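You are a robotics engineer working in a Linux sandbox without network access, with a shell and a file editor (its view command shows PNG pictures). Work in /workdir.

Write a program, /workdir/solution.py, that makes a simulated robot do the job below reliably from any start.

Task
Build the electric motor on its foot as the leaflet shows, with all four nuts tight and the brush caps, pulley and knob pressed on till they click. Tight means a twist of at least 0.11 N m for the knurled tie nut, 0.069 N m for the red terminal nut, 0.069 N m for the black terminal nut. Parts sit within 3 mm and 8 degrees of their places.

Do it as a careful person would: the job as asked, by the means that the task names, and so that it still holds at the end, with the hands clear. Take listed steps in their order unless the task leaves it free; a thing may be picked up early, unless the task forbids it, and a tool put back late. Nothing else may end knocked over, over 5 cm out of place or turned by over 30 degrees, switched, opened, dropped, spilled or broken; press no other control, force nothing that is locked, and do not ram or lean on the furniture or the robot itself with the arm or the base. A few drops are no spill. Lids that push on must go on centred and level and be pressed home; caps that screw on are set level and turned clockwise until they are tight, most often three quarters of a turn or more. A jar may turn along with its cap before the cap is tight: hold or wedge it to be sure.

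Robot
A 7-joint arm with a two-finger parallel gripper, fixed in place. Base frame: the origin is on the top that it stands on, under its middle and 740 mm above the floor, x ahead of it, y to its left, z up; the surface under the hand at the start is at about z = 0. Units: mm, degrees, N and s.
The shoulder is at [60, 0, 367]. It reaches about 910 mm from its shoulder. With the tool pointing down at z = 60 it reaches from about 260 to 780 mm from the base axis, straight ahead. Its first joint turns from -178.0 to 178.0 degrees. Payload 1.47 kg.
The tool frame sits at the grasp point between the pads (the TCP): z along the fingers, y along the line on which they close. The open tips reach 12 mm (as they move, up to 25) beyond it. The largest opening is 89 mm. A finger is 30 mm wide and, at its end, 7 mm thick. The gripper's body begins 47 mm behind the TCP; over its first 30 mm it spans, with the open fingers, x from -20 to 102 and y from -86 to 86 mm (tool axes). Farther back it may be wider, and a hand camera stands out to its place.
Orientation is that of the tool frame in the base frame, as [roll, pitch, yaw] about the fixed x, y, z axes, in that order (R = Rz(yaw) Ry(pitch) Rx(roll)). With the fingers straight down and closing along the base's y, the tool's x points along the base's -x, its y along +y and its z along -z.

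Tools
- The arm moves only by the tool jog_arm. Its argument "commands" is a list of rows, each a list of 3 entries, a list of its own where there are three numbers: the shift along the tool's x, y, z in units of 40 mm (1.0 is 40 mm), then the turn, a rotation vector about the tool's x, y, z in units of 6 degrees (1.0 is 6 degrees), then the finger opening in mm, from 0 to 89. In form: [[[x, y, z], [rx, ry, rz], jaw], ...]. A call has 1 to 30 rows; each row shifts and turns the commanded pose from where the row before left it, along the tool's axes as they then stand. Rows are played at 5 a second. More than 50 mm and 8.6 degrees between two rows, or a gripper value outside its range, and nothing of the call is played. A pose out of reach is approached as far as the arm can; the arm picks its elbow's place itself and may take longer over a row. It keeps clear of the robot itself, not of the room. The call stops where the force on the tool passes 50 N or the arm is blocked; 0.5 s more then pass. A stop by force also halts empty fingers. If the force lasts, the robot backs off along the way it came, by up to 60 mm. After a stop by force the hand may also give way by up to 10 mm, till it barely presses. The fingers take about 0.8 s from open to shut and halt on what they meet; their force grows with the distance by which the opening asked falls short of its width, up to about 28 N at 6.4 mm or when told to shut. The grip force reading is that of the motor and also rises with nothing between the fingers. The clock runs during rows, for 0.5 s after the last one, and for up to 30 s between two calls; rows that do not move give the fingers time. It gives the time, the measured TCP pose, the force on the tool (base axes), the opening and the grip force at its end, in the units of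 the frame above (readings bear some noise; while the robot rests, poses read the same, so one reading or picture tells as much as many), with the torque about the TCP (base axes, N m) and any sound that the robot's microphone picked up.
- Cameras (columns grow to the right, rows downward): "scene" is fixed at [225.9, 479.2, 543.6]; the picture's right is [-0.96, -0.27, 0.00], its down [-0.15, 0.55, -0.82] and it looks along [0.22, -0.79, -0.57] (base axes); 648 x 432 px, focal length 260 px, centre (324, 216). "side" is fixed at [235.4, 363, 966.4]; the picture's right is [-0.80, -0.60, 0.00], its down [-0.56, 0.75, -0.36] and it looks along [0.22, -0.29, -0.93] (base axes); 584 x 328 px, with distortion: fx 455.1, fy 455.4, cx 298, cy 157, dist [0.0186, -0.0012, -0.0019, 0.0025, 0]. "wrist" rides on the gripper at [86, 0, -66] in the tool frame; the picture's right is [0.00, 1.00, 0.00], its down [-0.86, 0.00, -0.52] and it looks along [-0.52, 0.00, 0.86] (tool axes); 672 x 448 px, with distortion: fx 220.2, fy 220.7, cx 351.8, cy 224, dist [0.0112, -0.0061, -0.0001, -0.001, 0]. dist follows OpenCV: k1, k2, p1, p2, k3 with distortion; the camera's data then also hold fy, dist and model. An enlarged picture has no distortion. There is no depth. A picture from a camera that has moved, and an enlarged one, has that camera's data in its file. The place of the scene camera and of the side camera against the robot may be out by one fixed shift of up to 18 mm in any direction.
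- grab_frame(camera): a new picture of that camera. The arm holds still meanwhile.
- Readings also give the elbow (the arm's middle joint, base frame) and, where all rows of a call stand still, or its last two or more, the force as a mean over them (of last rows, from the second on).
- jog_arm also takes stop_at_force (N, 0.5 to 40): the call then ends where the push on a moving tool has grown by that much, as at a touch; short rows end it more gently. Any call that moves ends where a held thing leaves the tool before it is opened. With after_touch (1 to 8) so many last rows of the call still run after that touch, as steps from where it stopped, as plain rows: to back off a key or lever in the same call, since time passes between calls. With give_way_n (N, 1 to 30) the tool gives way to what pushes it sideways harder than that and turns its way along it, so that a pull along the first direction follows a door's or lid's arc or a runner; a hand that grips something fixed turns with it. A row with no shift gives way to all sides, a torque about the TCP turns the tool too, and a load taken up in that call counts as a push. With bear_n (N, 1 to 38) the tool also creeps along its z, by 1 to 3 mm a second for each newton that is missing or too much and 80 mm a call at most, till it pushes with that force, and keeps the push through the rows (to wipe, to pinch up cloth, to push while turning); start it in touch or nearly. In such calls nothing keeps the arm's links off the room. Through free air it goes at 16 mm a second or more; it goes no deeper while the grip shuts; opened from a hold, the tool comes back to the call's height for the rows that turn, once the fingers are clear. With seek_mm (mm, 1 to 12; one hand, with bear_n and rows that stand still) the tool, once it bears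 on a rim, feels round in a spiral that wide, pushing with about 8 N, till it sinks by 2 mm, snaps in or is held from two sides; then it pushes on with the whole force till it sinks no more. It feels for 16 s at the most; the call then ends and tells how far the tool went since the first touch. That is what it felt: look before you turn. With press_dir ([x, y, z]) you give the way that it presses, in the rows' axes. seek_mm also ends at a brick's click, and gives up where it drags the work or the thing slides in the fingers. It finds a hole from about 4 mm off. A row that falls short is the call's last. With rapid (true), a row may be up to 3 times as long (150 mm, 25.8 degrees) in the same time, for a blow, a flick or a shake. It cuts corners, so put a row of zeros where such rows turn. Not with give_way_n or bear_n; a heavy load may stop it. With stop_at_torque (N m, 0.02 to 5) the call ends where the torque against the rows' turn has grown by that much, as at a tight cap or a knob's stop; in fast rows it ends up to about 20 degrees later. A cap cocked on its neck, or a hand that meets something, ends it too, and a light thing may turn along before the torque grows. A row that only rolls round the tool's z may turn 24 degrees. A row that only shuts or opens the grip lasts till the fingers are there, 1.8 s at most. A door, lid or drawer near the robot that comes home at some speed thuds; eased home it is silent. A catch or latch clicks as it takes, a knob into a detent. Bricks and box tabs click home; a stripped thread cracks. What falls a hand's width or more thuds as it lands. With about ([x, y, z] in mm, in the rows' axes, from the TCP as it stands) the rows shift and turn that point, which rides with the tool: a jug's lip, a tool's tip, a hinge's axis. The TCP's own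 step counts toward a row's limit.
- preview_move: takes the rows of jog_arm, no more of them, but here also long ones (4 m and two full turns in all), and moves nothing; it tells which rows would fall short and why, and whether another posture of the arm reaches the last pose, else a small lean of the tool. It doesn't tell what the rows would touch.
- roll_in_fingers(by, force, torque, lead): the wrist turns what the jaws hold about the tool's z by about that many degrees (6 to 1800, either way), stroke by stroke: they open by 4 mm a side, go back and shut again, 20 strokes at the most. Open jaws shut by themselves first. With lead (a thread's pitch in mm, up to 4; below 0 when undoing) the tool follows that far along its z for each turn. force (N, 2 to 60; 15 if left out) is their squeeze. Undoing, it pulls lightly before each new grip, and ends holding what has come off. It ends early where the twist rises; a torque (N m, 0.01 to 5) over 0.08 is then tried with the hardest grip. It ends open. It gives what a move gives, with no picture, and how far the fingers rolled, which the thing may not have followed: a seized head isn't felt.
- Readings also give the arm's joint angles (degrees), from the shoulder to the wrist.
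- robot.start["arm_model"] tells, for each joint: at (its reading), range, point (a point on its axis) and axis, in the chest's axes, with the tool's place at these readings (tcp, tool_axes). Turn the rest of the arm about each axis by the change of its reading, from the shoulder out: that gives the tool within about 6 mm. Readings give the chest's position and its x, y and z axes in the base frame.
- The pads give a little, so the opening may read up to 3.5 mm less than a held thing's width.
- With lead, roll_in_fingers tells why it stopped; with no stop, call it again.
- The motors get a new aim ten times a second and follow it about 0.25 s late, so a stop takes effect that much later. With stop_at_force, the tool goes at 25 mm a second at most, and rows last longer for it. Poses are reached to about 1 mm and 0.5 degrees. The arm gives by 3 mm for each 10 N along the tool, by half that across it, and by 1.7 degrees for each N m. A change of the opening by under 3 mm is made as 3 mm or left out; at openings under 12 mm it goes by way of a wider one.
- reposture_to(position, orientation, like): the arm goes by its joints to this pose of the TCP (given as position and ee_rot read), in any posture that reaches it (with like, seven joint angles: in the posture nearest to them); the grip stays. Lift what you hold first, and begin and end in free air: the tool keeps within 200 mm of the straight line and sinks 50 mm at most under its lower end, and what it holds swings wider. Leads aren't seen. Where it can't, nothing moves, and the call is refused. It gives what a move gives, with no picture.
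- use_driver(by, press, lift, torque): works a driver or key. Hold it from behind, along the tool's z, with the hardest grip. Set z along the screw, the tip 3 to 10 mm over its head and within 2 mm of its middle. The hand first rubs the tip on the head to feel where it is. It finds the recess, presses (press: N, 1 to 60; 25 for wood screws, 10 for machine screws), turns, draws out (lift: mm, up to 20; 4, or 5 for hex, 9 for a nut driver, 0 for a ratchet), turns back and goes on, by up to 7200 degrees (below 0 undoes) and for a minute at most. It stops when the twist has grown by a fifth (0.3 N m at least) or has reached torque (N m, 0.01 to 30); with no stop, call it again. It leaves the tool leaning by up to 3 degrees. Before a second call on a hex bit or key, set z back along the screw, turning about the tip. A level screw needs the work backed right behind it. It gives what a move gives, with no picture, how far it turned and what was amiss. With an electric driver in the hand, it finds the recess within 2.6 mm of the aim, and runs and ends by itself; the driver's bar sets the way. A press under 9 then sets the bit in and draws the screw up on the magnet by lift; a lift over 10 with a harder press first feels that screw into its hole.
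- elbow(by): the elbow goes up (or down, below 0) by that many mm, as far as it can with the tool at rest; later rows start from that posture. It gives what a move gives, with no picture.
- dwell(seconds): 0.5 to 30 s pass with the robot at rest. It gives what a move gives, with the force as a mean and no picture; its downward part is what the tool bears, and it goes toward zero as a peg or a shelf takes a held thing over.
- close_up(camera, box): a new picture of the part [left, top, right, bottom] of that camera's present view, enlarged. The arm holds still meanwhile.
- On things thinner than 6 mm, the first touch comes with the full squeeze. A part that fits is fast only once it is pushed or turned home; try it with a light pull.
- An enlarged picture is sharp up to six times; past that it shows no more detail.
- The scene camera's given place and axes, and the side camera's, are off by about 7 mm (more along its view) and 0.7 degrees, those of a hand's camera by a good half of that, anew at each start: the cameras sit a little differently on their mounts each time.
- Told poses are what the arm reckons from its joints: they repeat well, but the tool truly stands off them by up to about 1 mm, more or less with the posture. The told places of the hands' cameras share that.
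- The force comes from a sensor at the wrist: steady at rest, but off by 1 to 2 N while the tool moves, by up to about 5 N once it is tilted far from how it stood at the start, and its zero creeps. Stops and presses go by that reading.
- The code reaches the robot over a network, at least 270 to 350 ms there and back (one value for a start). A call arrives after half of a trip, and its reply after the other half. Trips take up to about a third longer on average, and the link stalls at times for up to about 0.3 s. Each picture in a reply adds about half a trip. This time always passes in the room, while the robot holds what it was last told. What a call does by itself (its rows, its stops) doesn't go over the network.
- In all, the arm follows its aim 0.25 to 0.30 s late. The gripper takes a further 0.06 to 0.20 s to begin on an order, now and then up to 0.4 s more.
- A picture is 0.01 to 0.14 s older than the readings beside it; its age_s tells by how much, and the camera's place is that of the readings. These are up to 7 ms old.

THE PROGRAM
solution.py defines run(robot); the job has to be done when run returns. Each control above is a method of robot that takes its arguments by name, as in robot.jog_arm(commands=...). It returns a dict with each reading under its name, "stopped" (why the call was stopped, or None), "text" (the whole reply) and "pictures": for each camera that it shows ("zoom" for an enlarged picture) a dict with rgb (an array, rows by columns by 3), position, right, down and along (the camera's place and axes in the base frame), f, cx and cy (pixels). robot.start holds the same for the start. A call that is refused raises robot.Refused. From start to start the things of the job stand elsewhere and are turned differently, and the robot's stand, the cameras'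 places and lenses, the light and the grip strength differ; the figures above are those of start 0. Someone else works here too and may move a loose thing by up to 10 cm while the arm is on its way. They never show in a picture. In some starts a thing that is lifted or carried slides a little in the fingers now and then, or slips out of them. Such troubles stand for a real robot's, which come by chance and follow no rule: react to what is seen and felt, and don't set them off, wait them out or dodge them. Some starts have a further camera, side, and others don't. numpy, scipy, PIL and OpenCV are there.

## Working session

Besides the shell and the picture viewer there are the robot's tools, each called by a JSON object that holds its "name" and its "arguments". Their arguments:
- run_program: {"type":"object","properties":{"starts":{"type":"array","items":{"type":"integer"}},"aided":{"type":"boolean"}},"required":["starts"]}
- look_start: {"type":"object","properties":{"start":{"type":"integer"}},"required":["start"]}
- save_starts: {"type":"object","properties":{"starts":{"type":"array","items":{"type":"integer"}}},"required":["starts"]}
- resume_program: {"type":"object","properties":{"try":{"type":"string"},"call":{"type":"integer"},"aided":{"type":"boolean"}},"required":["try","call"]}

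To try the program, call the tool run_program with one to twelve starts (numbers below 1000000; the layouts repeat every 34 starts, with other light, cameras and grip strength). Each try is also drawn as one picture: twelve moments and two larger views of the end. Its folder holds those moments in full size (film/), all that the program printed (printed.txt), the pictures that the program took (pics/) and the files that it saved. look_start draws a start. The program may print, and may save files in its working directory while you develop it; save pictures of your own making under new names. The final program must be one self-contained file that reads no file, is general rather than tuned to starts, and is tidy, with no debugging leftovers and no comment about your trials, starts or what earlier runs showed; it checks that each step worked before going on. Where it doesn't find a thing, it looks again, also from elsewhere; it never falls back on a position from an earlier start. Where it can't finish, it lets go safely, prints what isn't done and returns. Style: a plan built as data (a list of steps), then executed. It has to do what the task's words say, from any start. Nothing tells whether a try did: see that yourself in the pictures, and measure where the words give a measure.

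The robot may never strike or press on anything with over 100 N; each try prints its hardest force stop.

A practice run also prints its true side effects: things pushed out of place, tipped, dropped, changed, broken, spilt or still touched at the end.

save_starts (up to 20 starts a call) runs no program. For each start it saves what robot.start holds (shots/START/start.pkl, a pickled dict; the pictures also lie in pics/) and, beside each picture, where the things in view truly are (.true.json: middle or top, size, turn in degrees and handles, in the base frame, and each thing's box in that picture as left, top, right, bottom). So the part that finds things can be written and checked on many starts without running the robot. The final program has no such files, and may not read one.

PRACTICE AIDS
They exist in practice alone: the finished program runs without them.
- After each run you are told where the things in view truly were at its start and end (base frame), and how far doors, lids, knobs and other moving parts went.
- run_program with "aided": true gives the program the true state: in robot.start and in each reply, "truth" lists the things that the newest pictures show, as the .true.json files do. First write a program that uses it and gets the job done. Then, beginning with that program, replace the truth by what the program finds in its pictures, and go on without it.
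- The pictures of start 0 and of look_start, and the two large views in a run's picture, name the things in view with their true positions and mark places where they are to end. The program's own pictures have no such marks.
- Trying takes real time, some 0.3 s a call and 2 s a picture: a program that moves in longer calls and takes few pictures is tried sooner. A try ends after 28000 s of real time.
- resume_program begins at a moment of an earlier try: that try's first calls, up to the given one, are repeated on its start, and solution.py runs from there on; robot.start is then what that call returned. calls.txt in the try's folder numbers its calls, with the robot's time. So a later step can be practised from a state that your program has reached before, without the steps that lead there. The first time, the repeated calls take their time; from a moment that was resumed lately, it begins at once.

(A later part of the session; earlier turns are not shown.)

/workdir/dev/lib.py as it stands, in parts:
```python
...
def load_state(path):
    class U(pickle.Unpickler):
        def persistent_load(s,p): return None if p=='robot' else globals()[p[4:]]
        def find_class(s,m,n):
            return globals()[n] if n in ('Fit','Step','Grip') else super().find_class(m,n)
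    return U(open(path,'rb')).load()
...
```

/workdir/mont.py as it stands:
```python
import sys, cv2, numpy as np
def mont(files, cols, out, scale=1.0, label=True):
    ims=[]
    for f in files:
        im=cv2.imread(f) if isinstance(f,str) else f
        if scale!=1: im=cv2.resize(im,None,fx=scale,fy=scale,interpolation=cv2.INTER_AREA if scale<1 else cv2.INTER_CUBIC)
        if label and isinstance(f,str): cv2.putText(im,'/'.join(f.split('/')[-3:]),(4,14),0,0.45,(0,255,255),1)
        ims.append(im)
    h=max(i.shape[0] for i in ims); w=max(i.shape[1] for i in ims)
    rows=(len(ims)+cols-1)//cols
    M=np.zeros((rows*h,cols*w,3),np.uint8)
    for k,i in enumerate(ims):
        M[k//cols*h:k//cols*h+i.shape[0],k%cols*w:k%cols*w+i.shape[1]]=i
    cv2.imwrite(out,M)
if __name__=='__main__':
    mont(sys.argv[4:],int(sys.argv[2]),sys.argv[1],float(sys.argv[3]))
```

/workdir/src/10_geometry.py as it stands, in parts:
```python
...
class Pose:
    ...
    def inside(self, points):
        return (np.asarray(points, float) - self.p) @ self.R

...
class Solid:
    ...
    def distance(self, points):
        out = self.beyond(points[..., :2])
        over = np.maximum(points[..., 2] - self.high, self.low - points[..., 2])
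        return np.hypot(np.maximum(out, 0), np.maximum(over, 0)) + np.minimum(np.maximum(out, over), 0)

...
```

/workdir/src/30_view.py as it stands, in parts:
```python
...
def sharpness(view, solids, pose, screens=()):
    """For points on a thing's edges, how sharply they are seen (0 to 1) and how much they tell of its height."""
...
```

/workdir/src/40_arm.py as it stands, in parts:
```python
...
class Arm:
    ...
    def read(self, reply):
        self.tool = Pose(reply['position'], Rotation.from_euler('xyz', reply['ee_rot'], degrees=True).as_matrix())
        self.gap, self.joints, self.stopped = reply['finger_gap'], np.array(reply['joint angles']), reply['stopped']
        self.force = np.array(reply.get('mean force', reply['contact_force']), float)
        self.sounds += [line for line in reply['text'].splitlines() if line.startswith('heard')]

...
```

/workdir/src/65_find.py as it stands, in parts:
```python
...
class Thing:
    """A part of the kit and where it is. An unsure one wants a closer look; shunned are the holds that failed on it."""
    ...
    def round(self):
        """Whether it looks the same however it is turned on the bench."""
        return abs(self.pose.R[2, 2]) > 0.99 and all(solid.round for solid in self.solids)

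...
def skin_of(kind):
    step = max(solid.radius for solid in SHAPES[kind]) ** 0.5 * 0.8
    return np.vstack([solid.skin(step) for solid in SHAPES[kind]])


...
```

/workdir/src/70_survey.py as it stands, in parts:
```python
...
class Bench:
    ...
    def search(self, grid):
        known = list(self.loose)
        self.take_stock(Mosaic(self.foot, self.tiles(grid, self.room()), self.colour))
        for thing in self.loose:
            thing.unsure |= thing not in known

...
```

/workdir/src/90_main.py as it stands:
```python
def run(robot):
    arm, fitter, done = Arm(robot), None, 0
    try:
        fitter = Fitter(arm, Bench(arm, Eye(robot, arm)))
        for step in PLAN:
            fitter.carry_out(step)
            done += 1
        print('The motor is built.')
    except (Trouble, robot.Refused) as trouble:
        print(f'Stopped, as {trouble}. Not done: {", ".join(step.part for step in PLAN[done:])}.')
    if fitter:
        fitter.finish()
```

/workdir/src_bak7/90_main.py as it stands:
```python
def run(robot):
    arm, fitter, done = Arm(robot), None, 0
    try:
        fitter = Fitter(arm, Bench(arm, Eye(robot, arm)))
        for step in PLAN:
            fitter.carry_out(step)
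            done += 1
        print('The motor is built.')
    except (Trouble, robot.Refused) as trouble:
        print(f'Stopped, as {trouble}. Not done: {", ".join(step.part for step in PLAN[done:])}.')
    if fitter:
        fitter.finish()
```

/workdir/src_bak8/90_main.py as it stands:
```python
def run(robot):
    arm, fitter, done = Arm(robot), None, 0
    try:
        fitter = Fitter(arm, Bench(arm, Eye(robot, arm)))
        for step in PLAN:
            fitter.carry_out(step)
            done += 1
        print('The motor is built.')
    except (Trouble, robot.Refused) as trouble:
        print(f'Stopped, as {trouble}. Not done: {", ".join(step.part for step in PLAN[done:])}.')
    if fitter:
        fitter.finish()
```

```bash
cd /workdir && cat > dev/n5.py <<'E'
exec(open('/workdir/dev/lib.py').read())
import re
rows=[]
for tr in sorted(glob.glob('/workdir/runs/0[4-6]*/trace.txt')):
    run=tr.split('/')[-2]; L=open(tr).readlines()
    for i,l in enumerate(L):
        m=re.search(r'EXAMINE (.*?) True o(\d+) views \d clarity ([\d.]+)',l)
        if m and float(m[3])<.58:
            nxt=next((x for x in L[i+1:] if 'TROUBLE' in x or 'gauge carry' in x or 'STEP' in x or 'bear_n' in x),'')
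            res='HELD' if 'gauge carry' in nxt or 'SAB' in nxt or 'held up' in nxt else 'ok' if 'STEP' in nxt else 'slide' if 'bear_n' in nxt else nxt.split('TROUBLE')[-1][1:26]
            try: d=load_state(f'/workdir/runs/{run}/examine_{m[2]}.pkl')
            except Exception as e: continue
            t=Thing(d['thing'].kind,d['thing'].pose); per=[sharpness(v,t.solids,t.pose,d['screens'])[0] for v in d['views']]
            skin=t.pose(skin_of(t.kind)); gap=min([skin[:,2].min()]+[s.distance(po.inside(skin)).min() for po,so in d['screens'] for s in so])
            at=d['foot'].inside(t.middle).round().astype(int)
            if any(r[0]==run and np.linalg.norm(r[1]-at)<3 for r in rows): continue
            rows.append((run,at)); print(run[:3],run[9:],m[2],t.kind[:10].ljust(10),m[3],at,round(t.pose.lean),'|',' '.join('%.2f/%d'%(p.mean() if len(p) else 0,len(p)) for p in per),'gap %.1f'%gap,res)
E
python3 dev/n5.py 2>&1 | tail -n 60
```

```text
040 141 074 steel spac 0.49 [ 59 119   7] 90 | 0.44/1121 0.57/1099 0.45/1105 gap 0.0 HELD
040 141 143 carbon bru 0.45 [-1 15 63] 79 | 0.22/229 0.51/408 0.53/419 gap -3.2 there is no room to take 
040 144 093 armature   0.57 [ 0 -1 28] 94 | 0.80/37 0.32/32 0.61/32 gap -8.6 there is no room to take 
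040 144 129 armature   0.44 [23 44 22] 78 | 0.68/216 0.27/225 0.11/33 gap -8.3 there is no room to take 
040 144 150 armature   0.42 [19 40 20] 85 | 0.37/146 0.52/151 0.08/15 gap -6.9 there is no room to take 
040 147 018 steel spac 0.44 [-338  160    7] 90 | 0.32/1119 0.60/1080 0.40/1123 gap 0.0 HELD
040 147 062 brass spac 0.54 [-341  161    7] 90 | 0.34/1187 0.71/1154 0.59/1193 gap 0.0 the fingers did not close
040 150 271 red nut    0.46 [ -9 -58  21] 77 | 0.55/97 0.27/185 0.52/433 gap -5.2 there is no room to take 
040 150 289 red nut    0.43 [-14 -52  25] 90 | 0.39/82 0.44/83 0.47/102 gap -4.5 there is no room to take 
040 153 043 brass spac 0.43 [-6 10 50] 77 | 0.42/1069 0.36/1103 0.49/1197 gap -2.6 it is not where it was in
040 160 073 carbon bru 0.57 [ 51 -26  16] 82 | 0.00/0 0.61/791 0.53/746 gap -1.5 there is no room to take 
040 163 123 armature   0.43 [21 48 35] 77 | 0.63/266 0.49/178 0.09/182 gap -7.0 there is no room to take 
040 163 165 armature   0.52 [15 41 23] 85 | 0.51/101 0.54/104 0.45/2 gap -7.1 there is no room to take 
046 178 046 brush plat 0.56 [-319  201   11] 0 | 0.56/430 0.62/477 0.50/428 gap 8.1 HELD
046 178 053 brush plat 0.51 [ 0  0 67] 0 | 0.47/374 0.52/368 0.57/360 gap -0.5 it does not sit at its pl
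046 179 035 brush plat 0.56 [-314  169   10] 0 | 0.55/477 0.62/451 0.51/444 gap 7.9 HELD
046 180 090 switch whe 0.53 [205  79  10] 180 | 0.48/284 0.52/284 0.59/284 gap 0.0 HELD
046 180 096 switch whe 0.54 [240 120  10] 180 | 0.49/285 0.55/284 0.58/284 gap 0.0 HELD
046 180 108 switch whe 0.55 [295 189   2] 0 | 0.52/408 0.54/409 0.59/409 gap -0.0 HELD
046 181 118 brush plat 0.57 [ -65 -209   10] 0 | 0.54/416 0.52/444 0.64/461 gap 7.8 HELD
046 181 126 brush plat 0.55 [-380  181   10] 0 | 0.54/433 0.62/477 0.48/406 gap 7.8 HELD
046 181 134 brush plat 0.56 [ 263 -200   10] 0 | 0.60/436 0.52/415 0.56/408 gap 7.7 HELD
046 181 141 brush plat 0.5 [ 0  0 66] 0 | 0.46/363 0.48/359 0.57/369 gap -0.0 it does not sit at its pl
046 182 087 switch whe 0.54 [  81 -152   10] 180 | 0.53/285 0.57/284 0.52/284 gap 0.0 HELD
046 182 093 switch whe 0.53 [ 121 -160   10] 180 | 0.52/284 0.54/284 0.52/285 gap 0.0 HELD
046 182 105 switch whe 0.57 [  48 -161    2] 0 | 0.55/411 0.63/410 0.53/410 gap -0.0 HELD
047 183 004 brass spac 0.56 [-267 -225    8] 0 | 0.76/1090 0.44/1191 0.49/1090 gap 0.0 it does not come up with 
051 193 083 switch whe 0.57 [ 244 -228    2] 0 | 0.55/408 0.65/408 0.52/407 gap 0.0 HELD
051 194 089 switch whe 0.57 [ 124 -177    2] 0 | 0.52/407 0.64/407 0.54/408 gap 0.0 HELD
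052 202 020 brass spac 0.55 [-274  -47    8] 0 | 0.28/1052 0.80/1052 0.57/1050 gap 0.0 HELD
061 208 020 steel spac 0.45 [132 -26   7] 56 | 0.39/694 0.28/621 0.75/518 gap -1.9 there is no room to take 
061 208 035 steel spac 0.5 [-10 -57  25] 118 | 0.60/1063 0.60/1116 0.30/1019 gap -2.3 it is not where it was in
061 208 043 steel spac 0.44 [ -7 -57  32] 66 | 0.63/1124 0.43/1123 0.24/1012 gap 0.5 it is not where it was in
061 208 047 steel spac 0.42 [ -9 -59  27] 60 | 0.48/1108 0.45/1120 0.32/1002 gap -0.7 it is not where it was in
061 208 169 carbon bru 0.53 [-65  30  16] 90 | 0.45/782 0.75/853 0.09/261 gap -0.3 HELD
061 209 080 brush cap  0.42 [-78   0  14] 57 | 0.32/429 0.60/643 0.21/356 gap -3.4 it is not where it was in
061 209 093 brush cap  0.46 [85  0 12] 90 | 0.35/543 0.68/667 0.25/391 gap -0.2 the fingers did not close
061 209 097 brush cap  0.47 [-85  12  19] 125 | 0.52/697 0.63/697 0.24/670 gap 3.0 the fingers did not close
061 209 101 brush cap  0.51 [-11  70  16] 116 | 0.22/66 0.68/697 0.35/633 gap -5.1 the fingers did not close
061 209 105 brush cap  0.47 [-16  69  15] 115 | 0.38/437 0.62/697 0.36/625 gap -4.8 the fingers did not close
061 209 113 brush cap  0.47 [-14  70  17] 115 | 0.43/57 0.63/698 0.31/655 gap -5.0 it is not where it was in
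061 209 121 brush cap  0.5 [-21  69  14] 115 | 0.44/98 0.64/697 0.36/634 gap -1.8 it is not where it was in
061 210 014 steel spac 0.47 [-93 -75   7] 13 | 0.75/317 0.18/263 0.33/101 gap -3.3 there is no room to take 
061 210 020 steel spac 0.43 [204  91  11] 90 | 0.54/957 0.38/995 0.31/478 gap -1.4 there is no room to take 
061 210 064 armature   0.54 [-48 160  18] 90 | 0.58/432 0.54/422 0.51/459 gap 0.0 slide
061 212 043 armature   0.57 [-19 148  18] 90 | 0.56/442 0.57/473 0.58/455 gap 0.0 HELD
061 212 049 armature   0.57 [-278  202   18] 90 | 0.65/420 0.50/459 0.57/430 gap 0.0 HELD
061 212 160 brush cap  0.44 [ 5 19 68] 78 | 0.56/505 0.42/284 0.24/260 gap -3.5 the fingers did not close
061 212 209 switch whe 0.53 [110 -36  10] 180 | 0.53/284 0.56/284 0.51/284 gap 0.0 HELD
061 212 215 switch whe 0.55 [  20 -159   12] 134 | 0.49/286 0.68/346 0.46/286 gap 0.0 it does not come up with 
061 212 220 switch whe 0.52 [  26 -160   10] 180 | 0.49/284 0.58/284 0.50/284 gap 0.0 HELD
061 212 232 switch whe 0.57 [  11 -159    2] 0 | 0.52/408 0.64/407 0.54/409 gap 0.0 HELD
061 213 098 tie nut    0.45 [83  7 18] 61 | 0.33/503 0.53/587 0.48/556 gap -0.9 it is not where it was in
061 214 054 brass spac 0.43 [86 -1 11] 90 | 0.27/696 0.61/1129 0.33/1036 gap -0.5 the fingers did not close
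061 214 070 brass spac 0.5 [ -6 -12  55] 119 | 0.39/1068 0.54/1199 0.56/1199 gap 0.9 the fingers did not close
061 214 086 brass spac 0.44 [-7  7 49] 111 | 0.35/1155 0.45/1082 0.52/1177 gap -3.9 the fingers did not close
061 214 090 brass spac 0.45 [ 6  7 49] 117 | 0.28/644 0.51/1152 0.50/1081 gap -4.9 the fingers did not close
061 215 005 steel spac 0.55 [-152  -11    6] 0 | 0.29/876 0.69/1088 0.62/1017 gap 0.0 the fingers met something
061 215 153 red nut    0.51 [-43 -97   9] 90 | 0.70/630 0.48/636 0.29/464 gap 0.0 HELD
061 215 168 switch whe 0.56 [  49 -177    2] 0 | 0.51/407 0.63/410 0.53/410 gap 0.0 HELD
```

```bash
cd /workdir && ls && wc -l src/* && diff -r src src_bak8 && echo same && cat build.sh dev.sh
```

```text
__pycache__
build.sh
dev
dev.sh
mont.py
old
pics
runs
shots
solution.py
solution_041.py
solution_050.py
src
src_bak1
src_bak2
src_bak3
src_bak4
src_bak5
src_bak6
src_bak7
src_bak8
start0
v
    11 src/00_head.py
   227 src/10_geometry.py
    76 src/20_shapes.py
    51 src/25_plan.py
   163 src/30_view.py
   220 src/40_arm.py
    39 src/45_eye.py
   103 src/50_foot.py
   126 src/60_room.py
   282 src/65_find.py
   302 src/70_survey.py
   272 src/75_grasp.py
   304 src/80_fitter.py
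    12 src/90_main.py
  2188 total
same
#!/bin/bash
# usage: build.sh [extra files appended instead of src/9*]
cd /workdir
if [ $# -eq 0 ]; then files="src/[0-9]*.py"; else files="src/[0-8]*.py $*"; fi
python3 - $files <<'P'
import sys
open('/workdir/solution.py','w').write('\n\n'.join(open(f).read().strip('\n')+'\n' for f in sys.argv[1:]))
P
python3 -m py_compile solution.py && wc -l solution.py
#!/bin/bash
# dev build: full program + hooks (+ extra files)
cd /workdir && ./build.sh src/90_main.py dev/common.py dev/hooks.py "$@"
```

```bash
cd /workdir && cat src/65_find.py src/70_survey.py
```

```text
# ---------------------------------------------------------------- finding things in pictures

class Thing:
    """A part of the kit and where it is. An unsure one wants a closer look; shunned are the holds that failed on it."""

    def __init__(self, kind, pose, unsure=False):
        self.kind, self.pose, self.solids, self.unsure = kind, pose, SHAPES[kind], unsure
        self.grip, self.shunned = GRIPS.get(kind), []

    @property
    def body(self):
        return self.pose, self.solids

    @property
    def middle(self):
        return self.pose(skin_of(self.kind).mean(0))

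    @property
    def round(self):
        """Whether it looks the same however it is turned on the bench."""
        return abs(self.pose.R[2, 2]) > 0.99 and all(solid.round for solid in self.solids)

    @property
    def upright(self):
        return self.pose.lean < 1

    def shadow(self):
        """Its outline on the bench."""
        return Solid(cv2.convexHull(np.float32(self.pose(skin_of(self.kind))[:, :2]))[:, 0], 0, 0)

    def repeats(self, other):
        return (self.kind == other.kind and np.linalg.norm(self.middle - other.middle) < 3
                and abs(self.pose.R[:, 2] @ other.pose.R[:, 2]) > 0.95)

    def clashes(self, bodies, slack=2.2):
        """Whether it would reach deeper than slack into the bench or into one of these (pose, solids) pairs."""
        skin = self.pose(skin_of(self.kind))
        depths = [solid.depth(pose.inside(skin)) for pose, solids in bodies for solid in solids]
        return skin[:, 2].min() < -slack or np.mean(np.max(depths, 0, initial=0) > slack) > 0.03

    def overlaps(self, other):
        """Whether the two would take up the same room."""
        for one, two in ((self, other), (other, self)):
            points = two.pose.inside(0.75 * one.pose(skin_of(one.kind)) + 0.25 * one.middle)
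            if np.mean(np.min([solid.distance(points) for solid in two.solids], 0) < 0.4) > 0.3:
                return True
        return False


@lru_cache(maxsize=None)
def skin_of(kind):
    step = max(solid.radius for solid in SHAPES[kind]) ** 0.5 * 0.8
    return np.vstack([solid.skin(step) for solid in SHAPES[kind]])


def resting(kind, tilt=(0, 0), level=0.0):
    """The pose of a thing tilted by this rotation vector with its lowest point on the level."""
    axes = turn(vec(tilt[:2], 0))
    return Pose((level - (skin_of(kind) @ axes[2]).min()) * UP, axes)


def end_for_end(kind, pose, shift=0):
    """The pose in which a part takes up the same room with its ends changed over."""
    return pose * Pose((skin_of(kind)[:, 2].max() + shift) * UP, turn([0, 180, 0]))


class Mosaic:
    """A stretch of the bench from above, a cell to the millimetre, put together from several close-ups."""

    def __init__(self, foot, views, bench):
        self.foot, self.views, self.bench = foot, views, bench
        spans = np.vstack([self.footprint(view, 0) for view in views])
        self.corner = np.maximum(spans.min(0), Room.CORNER).astype(int)
        self.size = np.minimum(spans.max(0), Room.CORNER + Room.SIZE).astype(int) - self.corner
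        self.sights = [self.sight(view) for view in views]

    @staticmethod
    def frame(view):
        return np.float32([[0, 0], [1, 0], [1, 1], [0, 1]] * (view.size - 1))

    def footprint(self, view, z):
        return self.foot.inside(view.on_level(self.frame(view), z))[:, :2]

    def laid_flat(self, view, image, z):
        """The cells that a picture covers at this height, and the image in them."""
        outline = self.footprint(view, z) - self.corner
        low = np.clip(outline.min(0), 0, self.size - 8).astype(int)
        high = np.clip(outline.max(0), low + 8, self.size).astype(int)
        mapping = cv2.getPerspectiveTransform(self.frame(view), np.float32(outline - low)[:, ::-1].copy())
        return tuple(map(slice, low, high)), cv2.warpPerspective(image, mapping, (high - low)[::-1].tolist())

    @staticmethod
    def sight(view):
        """Which pixels look past the hand and the robot's stand."""
        pixels = lattice(*[spread(0, side - 1, 8) for side in view.size[::-1]])[..., ::-1]
        blocked = hidden(view.on_level(pixels.reshape(-1, 2), 1), view.eye, view.screens + [(Pose(), ROBOT)], 1.0)
        sight = cv2.resize(np.float32(~blocked.reshape(pixels.shape[:2])), view.size.tolist())
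        return cv2.erode(sight, disc(5), borderValue=0)

    @lru_cache(maxsize=8)
    def field(self, z):
        """The field of the edges that lie at this height."""
        total, count = np.zeros(self.size, np.complex64), np.zeros(self.size, np.float32)
        for view, sight in zip(self.views, self.sights):
            cells, tone = self.laid_flat(view, view.tone(0.8), z)
            seen = self.laid_flat(view, sight, z)[1]
            total[cells] += seen * edge_field(tone)
            count[cells] += seen
        return smoothed(total / np.maximum(count, 1), 0.9)

    def seeds(self, kind, rest, where, count):
        """The poses of a thing, resting so and within the mask where, whose outline from above is seen best."""
        solids, eye = SHAPES[kind], rest.inside(5000 * UP)
        reach = np.linalg.norm(rest(skin_of(kind))[:, :2], axis=1).max()
        edges = [edge for solid in solids for edge in solid.edges(eye, max(2, reach / 9))]
        points, ways = np.vstack([edge[0] for edge in edges]), np.vstack([edge[1] for edge in edges]) @ rest.R.T
        keep = ~hidden(points, eye, [(Pose(), solids)]) & (np.abs(ways[:, 2]) < 0.8)
        points, ways = rest(points[keep]), ways[keep]
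        turning = not Thing(kind, rest).round
        stride = 2 if turning else 1
        cells = np.argwhere(where[::stride, ::stride]) * stride
        levels = 4 * np.round(points[:, 2] / 4 - 0.01)
        fields, row = {z: self.field(z) for z in set(levels)}, [self.size[1], 1]
        spots, best, best_yaw = cells @ row, -1.0, 0.0
        for yaw in np.arange(0, 360, min(180 / reach, 12) if turning else 360):
            score = 0
            for z, point, way in zip(levels, points @ spin(yaw).T, unit(ways[:, :2]) @ spin(yaw)[:2, :2].T):
                edge = fields[z].take(spots + int(np.round(point[:2]) @ row), mode='clip')
                score = score + (edge * np.complex64(complex(way[1], way[0]) ** 2)).real
            best_yaw, best = np.where(score > best, yaw, best_yaw), np.maximum(best, score)
        found = []
        while len(found) < count and np.max(best, initial=0) > 0.04 * len(points):
            top = best.argmax()
            found.append((best[top], Thing(kind, self.foot * flat(*cells[top] + self.corner, 0, best_yaw[top]) * rest)))
            best = np.where(np.linalg.norm(cells - cells[top], axis=1) < 9, 0, best)
        return found

    def candidates(self, kind, rest, where):
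        """Likely things of a kind that rest in this way, each with its likeness from 0 to 1."""
        seeds = self.seeds(kind, rest, where, 30)
        if kind == 'carbon brush':
            seeds += [(score, Thing(kind, end_for_end(kind, thing.pose))) for score, thing in seeds]
        seeds = [(thing, score, best_views(self.views, thing.middle)) for score, thing in seeds]
        seeds = [(score * looks(thing, views, self.bench), thing, views) for thing, score, views in seeds if views]
        return [(self.rate(thing, views), thing) for _, thing, views in sorted(seeds, key=lambda seed: -seed[0])[:5]]

    def rate(self, thing, views):
        """Sets the thing where the pictures have it, and tells its likeness."""
        freedom = [2, 2, 0, 0, 0, 0 if thing.round else 4]
        fits = [fit_edges([view], thing.solids, thing.pose, freedom, (2.5, 1.5, 0.8)) for view in views]
        thing.pose = max(fits, key=lambda fit: fit.support).pose
        return np.mean([fit.support for fit in fits]) * looks(thing, views, self.bench)

    def bears_out(self, thing):
        """Whether the thing is still there, as far as these pictures can tell."""
        views = best_views(self.views, thing.middle)
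        return not views or self.rate(Thing(thing.kind, thing.pose), views) > 0.2

    def sightings(self, kinds, rests, where, level=0):
        """The candidates for things of these kinds that rest on this level in a slice of their ways."""
        return [entry for kind in sorted(set(kinds)) for tilt, rise in RESTS[kind][rests]
                for entry in self.candidates(kind, resting(kind, tilt, level + rise), where)]

    def find(self, wanted, known, doubted, within):
        """Things of the wanted kinds (a list, with repeats) within a mask, apart from known and doubted ones.

        Clear sightings on the bench come first, then faint ones of standing things, then any, also on top of others.
        """
        def accept(pool, least, bodies=()):
            for likeness, thing in sorted(pool, key=lambda entry: -entry[0]):
                if (likeness > least and thing.kind in wanted and not any(map(thing.overlaps, known + found))
                        and not any(map(thing.repeats, doubted)) and not (bodies and thing.clashes(bodies, 5))):
                    thing.unsure = least < clear or not thing.upright
                    wanted.remove(thing.kind)
                    found.append(thing)

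        wanted, found, clear = list(wanted), [], 0.45
        window = tuple(map(slice, self.corner - Room.CORNER, self.corner - Room.CORNER + self.size))
        marked = within[window] & (cv2.dilate(np.uint8(np.abs(self.field(12)) > 0.15), disc(20)) > 0)
        on_bench = marked & ~(Room.cover(FOOT[0].corners) | Room.cover(FOOT[2].corners))[window]
        standing = self.sightings(wanted, slice(1), on_bench)
        accept(standing, clear)
        fallen = self.sightings(wanted, slice(1, None), on_bench)
        accept(fallen, clear)
        accept(standing, 0.25)
        bodies = [(self.foot, FOOT)] + [thing.body for thing in known + found]
        tops = np.round(Room(self.foot, 0, bodies).levels[3][window])
        on_top = [entry for level in np.unique(tops) if 0 < level < 70 and (tops == level).sum() > 250
                  for entry in self.sightings(wanted, slice(None), marked & (tops == level), level)]
        accept(standing + fallen + on_top, 0.2, bodies)
        return found

    def bare(self):
        """The cells of the room's map in which some picture shows plain bench."""
        bare = np.zeros(self.size, bool)
        for view, sight in zip(self.views, self.sights):
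            tone = view.tone(1.5)
            steep = np.linalg.norm(np.dstack([cv2.Sobel(tone, -1, 1, 0), cv2.Sobel(tone, -1, 0, 1)]), axis=-1) / 8
            tint = opponent(np.exp(tone) - 24) - self.bench
            patches, _ = ndimage.label((steep < 0.03) & (np.abs(tint) < [0.8, 0.05, 0.05]).all(-1) & (sight > 0.5))
            large = np.bincount(patches.ravel()) > 0.03 * patches.size
            cells, plain = self.laid_flat(view, np.float32(large[patches] & (patches > 0)), 0)
            bare[cells] |= plain > 0.5
        before = self.corner - Room.CORNER
        return np.pad(bare, np.transpose([before, Room.SIZE - before - self.size]))

    def ground(self, things):
        """Safe heights for all that is neither bench nor one of the things: the leaflets and other kits."""
        known = surroundings(self.foot, [(self.foot, FOOT)] + [thing.body for thing in things])
        by_stand = cv2.dilate(np.uint8(Room.cover(self.foot.inside(with_z(STAND[0].corners, 0)))), disc(70)) > 0
        clutter = np.uint8(~self.bare() & ~known & ~by_stand)
        clutter = cv2.morphologyEx(clutter, cv2.MORPH_OPEN, disc(5))
        depth = cv2.distanceTransform(clutter, cv2.DIST_L2, 5)
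        far = clutter * (np.arange(Room.SIZE[1]) + Room.CORNER[1] > 130)
        far = cv2.morphologyEx(far, cv2.MORPH_OPEN, np.ones((50, 40), np.uint8))
        run = np.maximum.accumulate(cv2.dilate(far, np.ones((11, 5), np.uint8)), axis=1).cumsum(1)
        leaflets, others = np.minimum(1.8 * run, LEAFLET_TOP), clutter * np.minimum(20 + 2 * depth, 160)
        return np.float32(np.where(run > 0, leaflets, others))


def colours_at(view, points, screens=(), paint=None):
    """The opponent colours of those of the points that are in plain sight.

    Given the paint that is due there, a channel that glare has clipped counts as high as it would be on that paint.
    """
    pixels = view.project(points)
    pixels = pixels[view.holds(pixels) & ~hidden(points, view.eye, view.screens + list(screens))]
    rgb = view.sample(pixels) if len(pixels) else np.zeros((0, 3))
    colours = opponent(rgb)
    if paint is not None:
        tone, due = np.log(rgb + 24.0), vec(paint[1] + paint[2], paint[2], 0)
        tone = np.where(rgb >= 240, (tone - due).max(1, keepdims=True) + due, tone)
        colours[:, 1:] = tone[:, :2] - tone[:, 1:]
    return colours


def bench_colour(foot, views):
    spots = lattice(spread(-300, 300, 15), spread(-200, 150, 15)).reshape(-1, 2)
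    spots = foot(with_z(spots[FOOT[0].beyond(spots) > 15], 0))
    return np.median(np.vstack([colours_at(view, spots) for view in views]), 0)


def paint_match(thing, views, bench):
    """From 0 to 1, how well the colour seen suits the thing's kind; one poor picture does little harm."""
    due = np.array(PAINTS[thing.kind])
    points = thing.pose(thing.solids[-1].skin(1.2) if thing.kind == 'carbon brush' else skin_of(thing.kind))
    play = np.array([0.45, 0.06, 0.06]) + [0, 0.3, 0.3] * np.abs(due)
    samples = [colours_at(view, points, [thing.body], bench + due) for view in views]
    matches = [np.exp(-0.5 * np.sum(((np.median(colours, 0) - bench - due) / play) ** 2))
               for colours in samples if len(colours) > 5]
    return (np.max(matches) + np.mean(matches)) / 2 * ends_match(thing, views) if matches else 0.0


def ends_match(thing, views, screens=()):
    """From 0 to 1, how clearly a brush's copper end stands out from its carbon; 1 for the other kinds."""
    if thing.kind != 'carbon brush':
        return 1.0
    ends = [thing.pose(solid.skin(1.2)) for solid in thing.solids]
    carbon, copper = [np.vstack([colours_at(view, end, [thing.body, *screens]) for view in views]) for end in ends]
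    if min(len(carbon), len(copper)) < 6:
        return 0.0
    lighter, redder, _ = np.median(copper, 0) - np.median(carbon, 0)
    return float(np.clip(min(lighter / 0.2, redder / 0.06), 0, 1))


def looks(thing, views, bench):
    """From 0 to 1, how much the pictures show a thing of this colour with plain bench around it."""
    around, way = thing.shadow().rim(3)
    around = with_z(around + 5 * way[:, ::-1] * [1, -1], 0)
    if thing.pose(skin_of(thing.kind))[:, 2].min() > 10:
        return 0.7 * paint_match(thing, views, bench)
    colours = np.vstack([colours_at(view, around, [thing.body]) for view in views])
    plain = (np.abs(colours - bench)[:, 1:] < 0.06).all(1).sum() / max(len(colours), 1)
    return paint_match(thing, views, bench) * min(0.3 + plain, 1)


def best_views(views, point, count=3):
    """The pictures that show a point nearest to their middle."""
< truncated lines 279-289 >
...where the cameras show the foot, with the hand as at the start or high over a lookout; else None."""
    views = eye.wide
    if lookout:
        place = vec(lookout, SKY + 50)
        arm.play(arm.linkage.within_reach(arm.tool.at_height(place[2])))
        arm.swing(Pose(place, pointing_down(arm.linkage.bearing_of(place))))
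        views = {name: eye.frame(name) for name in eye.wide}
    guesses = [(likeness, name, pose) for name, view in views.items() for likeness, pose in guess_feet(view)]
    for _, name, guess in sorted(guesses, key=lambda guess: -guess[0]):
        view = eye.look_at(guess([0, 0, PLATE_TOP]), 200, name)
        foot = lay_on_holes(view, guess)
        if len(find_holes(view, foot)[0]) >= 15:
            return foot
    return None


def circle_foot(arm, eye, foot):
    """Measures the foot and the hand camera's mount from several sides. Gives the foot's pose and the pictures."""
    arm.play(arm.linkage.within_reach(arm.tool.at_height(max(arm.tool.p[2], SKY + 50))))
    stances, views = [(SKY, 100, 0), (150, 100, 0), (170, 50, 20), (150, 0, 0), (170, -50, -20), (150, -100, 0)], []
    for height, twist, lean in stances:
        top = foot([0, 0, PLATE_TOP])
        arm.swing(eye.stance(top, height, arm.linkage.bearing_of(top) + twist, lean, -20 if views else 0))
        views.append(eye.look_at(top, 170))
        if len(views) == 1:
            foot, eye.mount, _ = fit_foot(views, foot, eye.mount)
    foot, eye.mount, _ = fit_foot(views, foot, eye.mount)
    return foot, views


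def overhead(linkage, room, point):
    """The pose nearest to high over a point of the bench that leaves the arm at ease."""
    shifts = lattice(*[np.arange(-320, 321, 40)] * 2).reshape(-1, 2)
    for shift in sorted(shifts, key=np.linalg.norm):
        spot = vec(point[:2] + shift, SKY)
        tool = Pose(spot, pointing_down(linkage.bearing_of(spot)))
        if min(linkage.slack(tool)) > 4 and room.around(tool(hand_points(WIDEST, WIDEST))) >= room.MARGINS[0]:
            return tool
    raise Trouble('a part of the bench is out of sight')


Finding = namedtuple('Finding', 'merit clarity pose')


class Bench:
    """What stands where, kept up to date by looking."""

    WHOLE = lattice(spread(-380, 300, 170), spread(-220, 200, 140))
    NEARBY = lattice([-70, 70], [-55, 55])
    KIT = [step.part for step in PLAN] + ['brush block', 'spare block']

    def __init__(self, arm, eye):
        self.arm, self.eye, self.last_seen = arm, eye, None
        self.loose, self.built, self.doubted, self.taken = [], [], [], []
        tiles = self.measure_foot()
        for view in tiles:
            view.camera = view.told * eye.mount
        self.colour = bench_colour(self.foot, tiles)
        mosaic = Mosaic(self.foot, tiles, self.colour)
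        self.range = Room.cover(np.add(slab(1040, 640), [-20, -40]))
        self.take_stock(mosaic)
        self.ground = mosaic.ground(self.loose)
        complete = not self.missing() and not any(thing.unsure for thing in self.loose)
        self.range &= self.ground <= (0 if complete else 90)

    def measure_foot(self):
        """Settles where the foot is and how the hand's camera sits. Gives close-ups of the whole bench."""
        arm, eye = self.arm, self.eye
        for lookout in LOOKOUTS:
            eye.mount = Pose()
            rough = spot_foot(arm, eye, lookout)
            if rough:
                self.foot, views = circle_foot(arm, eye, rough)
                tiles = self.tiles(self.WHOLE, Room(self.foot))
                views += best_views(tiles, self.foot([0, 0, PLATE_TOP]), 6)
                self.foot, eye.mount, counts = fit_foot(views, self.foot, eye.mount)
                if sum(count > 30 for count in counts) >= 5:
                    return tiles
        raise Trouble('the foot is not to be seen')

    def tiles(self, grid, room):
        """Close-ups from high above of the bench around these points of the foot's frame."""
        tiles, points = [], self.foot(with_z(np.vstack([row[::(-1) ** i] for i, row in enumerate(grid)]), 0))
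        for point in points[STAND[0].beyond(points[:, :2]) > -50]:
            try:
                travel(self.arm, room, overhead(self.arm.linkage, Room(self.foot), point), WIDEST)
            except Trouble as trouble:
                print(f'A look is left out: {trouble}.')
                continue
            tiles.append(self.eye.look_at(point, 260))
        if not tiles:
            raise Trouble('the bench cannot be looked at')
        return tiles

    def missing(self):
        kinds = list(self.KIT)
        for thing in self.loose + self.built:
            if thing.kind in kinds:
                kinds.remove(thing.kind)
        return kinds

    def take_stock(self, mosaic):
        """Strikes off the things that the mosaic doesn't bear out and adds the missing ones that it shows."""
        for thing in [thing for thing in self.loose if not in_block(thing) and not mosaic.bears_out(thing)]:
            self.take(thing)
        if 'brush block' in self.missing():
            self.loose = [thing for thing in self.loose if not in_block(thing)]
        others = [kind for kind in self.missing() if kind != 'carbon brush']
        found = mosaic.find(others, self.loose + self.built, self.doubted, self.range)
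        self.loose += found + [Thing('carbon brush', block.pose * flat(x, 0, 4))
                               for block in found if block.kind == 'brush block' for x in BRUSH_HOLES]
        brushes = [kind for kind in self.missing() if kind == 'carbon brush']
        self.loose += mosaic.find(brushes, self.loose + self.built, self.doubted, self.range)

    def search(self, grid):
        known = list(self.loose)
        self.take_stock(Mosaic(self.foot, self.tiles(grid, self.room()), self.colour))
        for thing in self.loose:
            thing.unsure |= thing not in known

    def take(self, thing):
        """Notes that a thing is no longer where it stood."""
        self.loose.remove(thing)
        self.taken.append(Thing(thing.kind, thing.pose))

    def miss(self, point):
        """Notes where something went missing."""
        self.last_seen = self.foot.inside(point)[:2]

    def doubt(self, thing):
        """Notes that a thing and its surroundings need another look."""
        thing.unsure = True
        self.miss(thing.pose.p)

    def locate(self, kind):
        """A loose thing of this kind. What has gone missing is looked for nearby, then all over the bench."""
        grids = [self.WHOLE, self.WHOLE + [60, -60]]
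        for attempt in range(9):
            if attempt % 3 == 2 and grids:
                self.search(grids.pop(0))
            elif self.last_seen is not None:
                self.search(self.last_seen + self.NEARBY)
            self.last_seen = None
            while kind in self.missing() and grids:
                self.search(grids.pop(0))
            things = [thing for thing in self.loose if thing.kind == kind]
            if not things:
                break
            thing = min(things, key=lambda thing: (not thing.unsure, np.linalg.norm(thing.pose.p - self.foot.p)))
            if not thing.unsure or self.examine(thing):
                self.ground[surroundings(self.foot, [thing.body])] = 0
                return thing
            self.take(thing)
            self.doubted.append(thing)
            self.miss(thing.pose.p)
        raise Trouble('it is not to be seen')

    def bodies(self, but=None):
        rests = [(gone.pose.at_height(0), PLATE_REST) for gone in self.taken
                 if gone.kind == 'brush plate' and gone.upright and gone.pose.p[2] > 5]
        return [(self.foot, FOOT)] + rests + [thing.body for thing in self.loose + self.built if thing is not but]

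    def room(self, but=None):
        return Room(self.foot, self.ground, self.bodies(but))

    def screens(self, thing):
        """The bodies that might hide a part of this thing."""
        return [(pose, solids) for pose, solids in self.bodies(thing) if np.linalg.norm(pose.p - thing.pose.p) < 170]

    def picture_of(self, thing, margin=22):
        return self.eye.look_at(thing.middle, 1.2 * np.ptp(skin_of(thing.kind), axis=0).max() + margin)

    def stance_for(self, room, point, twist):
        """The nearest pose with room for the hand from which the camera, on this side of it, sees a point."""
        linkage, body = self.arm.linkage, hand_points(40, 40)
        for height in range(55, 260, 20):
            for lean in (0, 25, -25, 45, -45, -60):
                axes = spin(linkage.bearing_of(point)) @ turn([0, -lean, 0]) @ pointing_down(twist)
                tool = Pose(point - height * axes[:, 2], axes)
                if (min(linkage.slack(tool)) > 4 and room.around(tool(body), 10) >= 6
                        and not hidden(point[None], self.eye.camera_at(tool).p, [(Pose(), ROBOT)])[0]
                        and approachable(linkage, room, tool, body)):
                    return tool
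        return None

    def pictures_around(self, thing):
        """Close-ups of a thing from up to three sides."""
        room, views = self.room(), []
        top = vec(thing.middle[:2], thing.pose(skin_of(thing.kind))[:, 2].max())
        for stance in filter(None, [self.stance_for(room, top, twist) for twist in (110, 0, -110)]):
            try:
                travel(self.arm, room, stance, 40)
            except Trouble as trouble:
                print(f'A look is left out: {trouble}.')
                continue
            views.append(self.picture_of(thing, 30))
        return views

    def fit(self, thing, views, freedom, reach):
        return fit_edges(views, thing.solids, thing.pose, freedom, steps_from(reach), self.screens(thing))

    def gauge(self, thing, view, lowest, highest):
        """How much higher than thought the thing is, within these bounds, and how clearly that is seen."""
        rises, screens = spread(lowest, highest, 0.5), self.screens(thing)
        sights = [sharpness(view, thing.solids, thing.pose.raised(rise), screens) for rise in rises]
        clarity = [sharp @ telling / (telling.sum() + 3) for sharp, telling in sights]
        return rises[np.argmax(clarity)], max(clarity)

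    def examine(self, thing):
        """Measures from several sides how a thing has come to rest. Returns whether it is there at all."""
        views, screens, kind, guess = self.pictures_around(thing), self.screens(thing), thing.kind, thing.pose
        if not views:
            return False
        guesses = [guess.shifted(vec(shift, 0)) for shift in [(0, 0), *ring(6, 6)]]
        best = likeliest(kind, views, screens, guesses)
        if best.clarity < 0.55:
            others = tumbles(thing, views) if thing.grip.closing is None else other_rests(thing)
            best = likeliest(kind, views, screens, [best.pose, *others], 4)
        if kind not in ALIKE_ENDS + ('armature',):
            turned = [end_for_end(kind, best.pose, shift) for shift in (0, -4, 4, -8)]
            other = likeliest(kind, views, screens, turned + [end_for_end(kind, pose) for pose in guesses])
            best = likeliest(kind, views, screens, [best.pose, end_for_end(kind, other.pose)])
            best = other if other.merit > best.merit + 0.04 * abs(best.merit) else best
        elif best.pose.lean > 120:
            best = best._replace(pose=end_for_end(kind, best.pose))
        best = appraise(Thing(kind, squared_up(Thing(kind, best.pose))), views, screens)
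        thing.unsure = best.clarity < 0.42
        thing.pose = guess if thing.unsure else best.pose
        return not thing.unsure


def appraise(thing, views, screens):
    """How well the pictures bear a thing out where it is."""
    sharp = np.hstack([sharpness(view, thing.solids, thing.pose, screens)[0] for view in views])
    sharp = sharp * ends_match(thing, views, screens)
    if thing.clashes(screens):
        return Finding(-1000, 0, thing.pose)
    return Finding((sharp - 0.35).sum(), sharp.sum() / (len(sharp) + 3), thing.pose)


def likeliest(kind, views, screens, guesses, reach=2.5):
    """The pose near any of the guesses that suits the pictures best, and how well."""
    def fitted(guess, reach):
        pose = fit_edges(views, SHAPES[kind], guess, [3, 3, 3, 8, 8, 8], steps_from(reach), screens).pose
        return appraise(Thing(kind, pose), views, screens)

    best = max((fitted(guess, reach) for guess in guesses), key=lambda finding: finding.merit)
    for reach in (4, 2.5, 1.5):
        best = max(best, fitted(best.pose, reach), key=lambda finding: finding.merit)
    return best


def other_rests(thing):
    """The poses in which a thing might rest at about the same spot."""
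    kind, skin, poses = thing.kind, skin_of(thing.kind), []
    for tilt, _ in RESTS[kind]:
        rest = resting(kind, tilt, thing.pose(skin)[:, 2].min())
        rest = rest.shifted(vec(-rest(skin.mean(0))[:2], 0))
        poses += [flat(*thing.middle[:2], 0, yaw) * rest for yaw in range(0, 360, 20)]
    return poses


def tumbles(thing, views, count=16):
    """Poses near a round thing's own, tilted any way, in which its outline is seen best."""
    middle, size = skin_of(thing.kind).mean(0), max(solid.radius for solid in thing.solids)
    shifts = lattice(*[np.linspace(-1, 1, 15)] * 3).reshape(-1, 3)
    shifts = shifts[np.linalg.norm(shifts, axis=1) <= 1] * (8 + 0.7 * size)
    scales = [view.scale(thing.middle) for view in views]
    fields = [smoothed(edge_field(cv2.resize(view.tone(0.3 * scale), None, fx=1 / scale, fy=1 / scale)), 1.2)
              for view, scale in zip(views, scales)]
    found = []
    for axis in directions(int(120 + 20 * size)):
        axes = turn(np.degrees(np.arccos(axis[2])) * unit(np.cross(UP, axis)))
        pose, score = Pose(thing.middle - axes @ middle, axes), np.zeros(len(shifts))
        for view, scale, field in zip(views, scales, fields):
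            points, normals = view.edges(thing.solids, pose, 1 + size / 5)
            cells = np.int32((view.project(pose(points) + shifts[:, None]) + 0.5) / scale)
            edges = field.take(cells @ [1, field.shape[1]], mode='clip')
            score += (edges @ np.complex64(normals @ [1j, 1]).conj() ** 2).real
        found.append((score.max(), pose.shifted(shifts[score.argmax()])))
    return [pose for _, pose in sorted(found, key=lambda entry: -entry[0])[:count]]


def in_block(thing):
    return thing.kind == 'carbon brush' and thing.pose.lean < 8 and abs(thing.pose.p[2] - 4) < 1.8


def squared_up(thing):
    """The thing's pose, set exactly upright, level or on the bench where it nearly is so."""
    pose, skin = thing.pose, skin_of(thing.kind)
    off = wrap(pose.lean, 90)
    if abs(off) < 150 / np.ptp(skin, axis=0).max() ** 1.2:
        axes = turn(off * unit(np.cross(pose.R[:, 2], UP))) @ pose.R
        pose = Pose(thing.middle - axes @ skin.mean(0), axes)
    lowest = pose(skin)[:, 2].min()
    return pose.raised(-lowest) if abs(lowest) < 1.8 else pose
```

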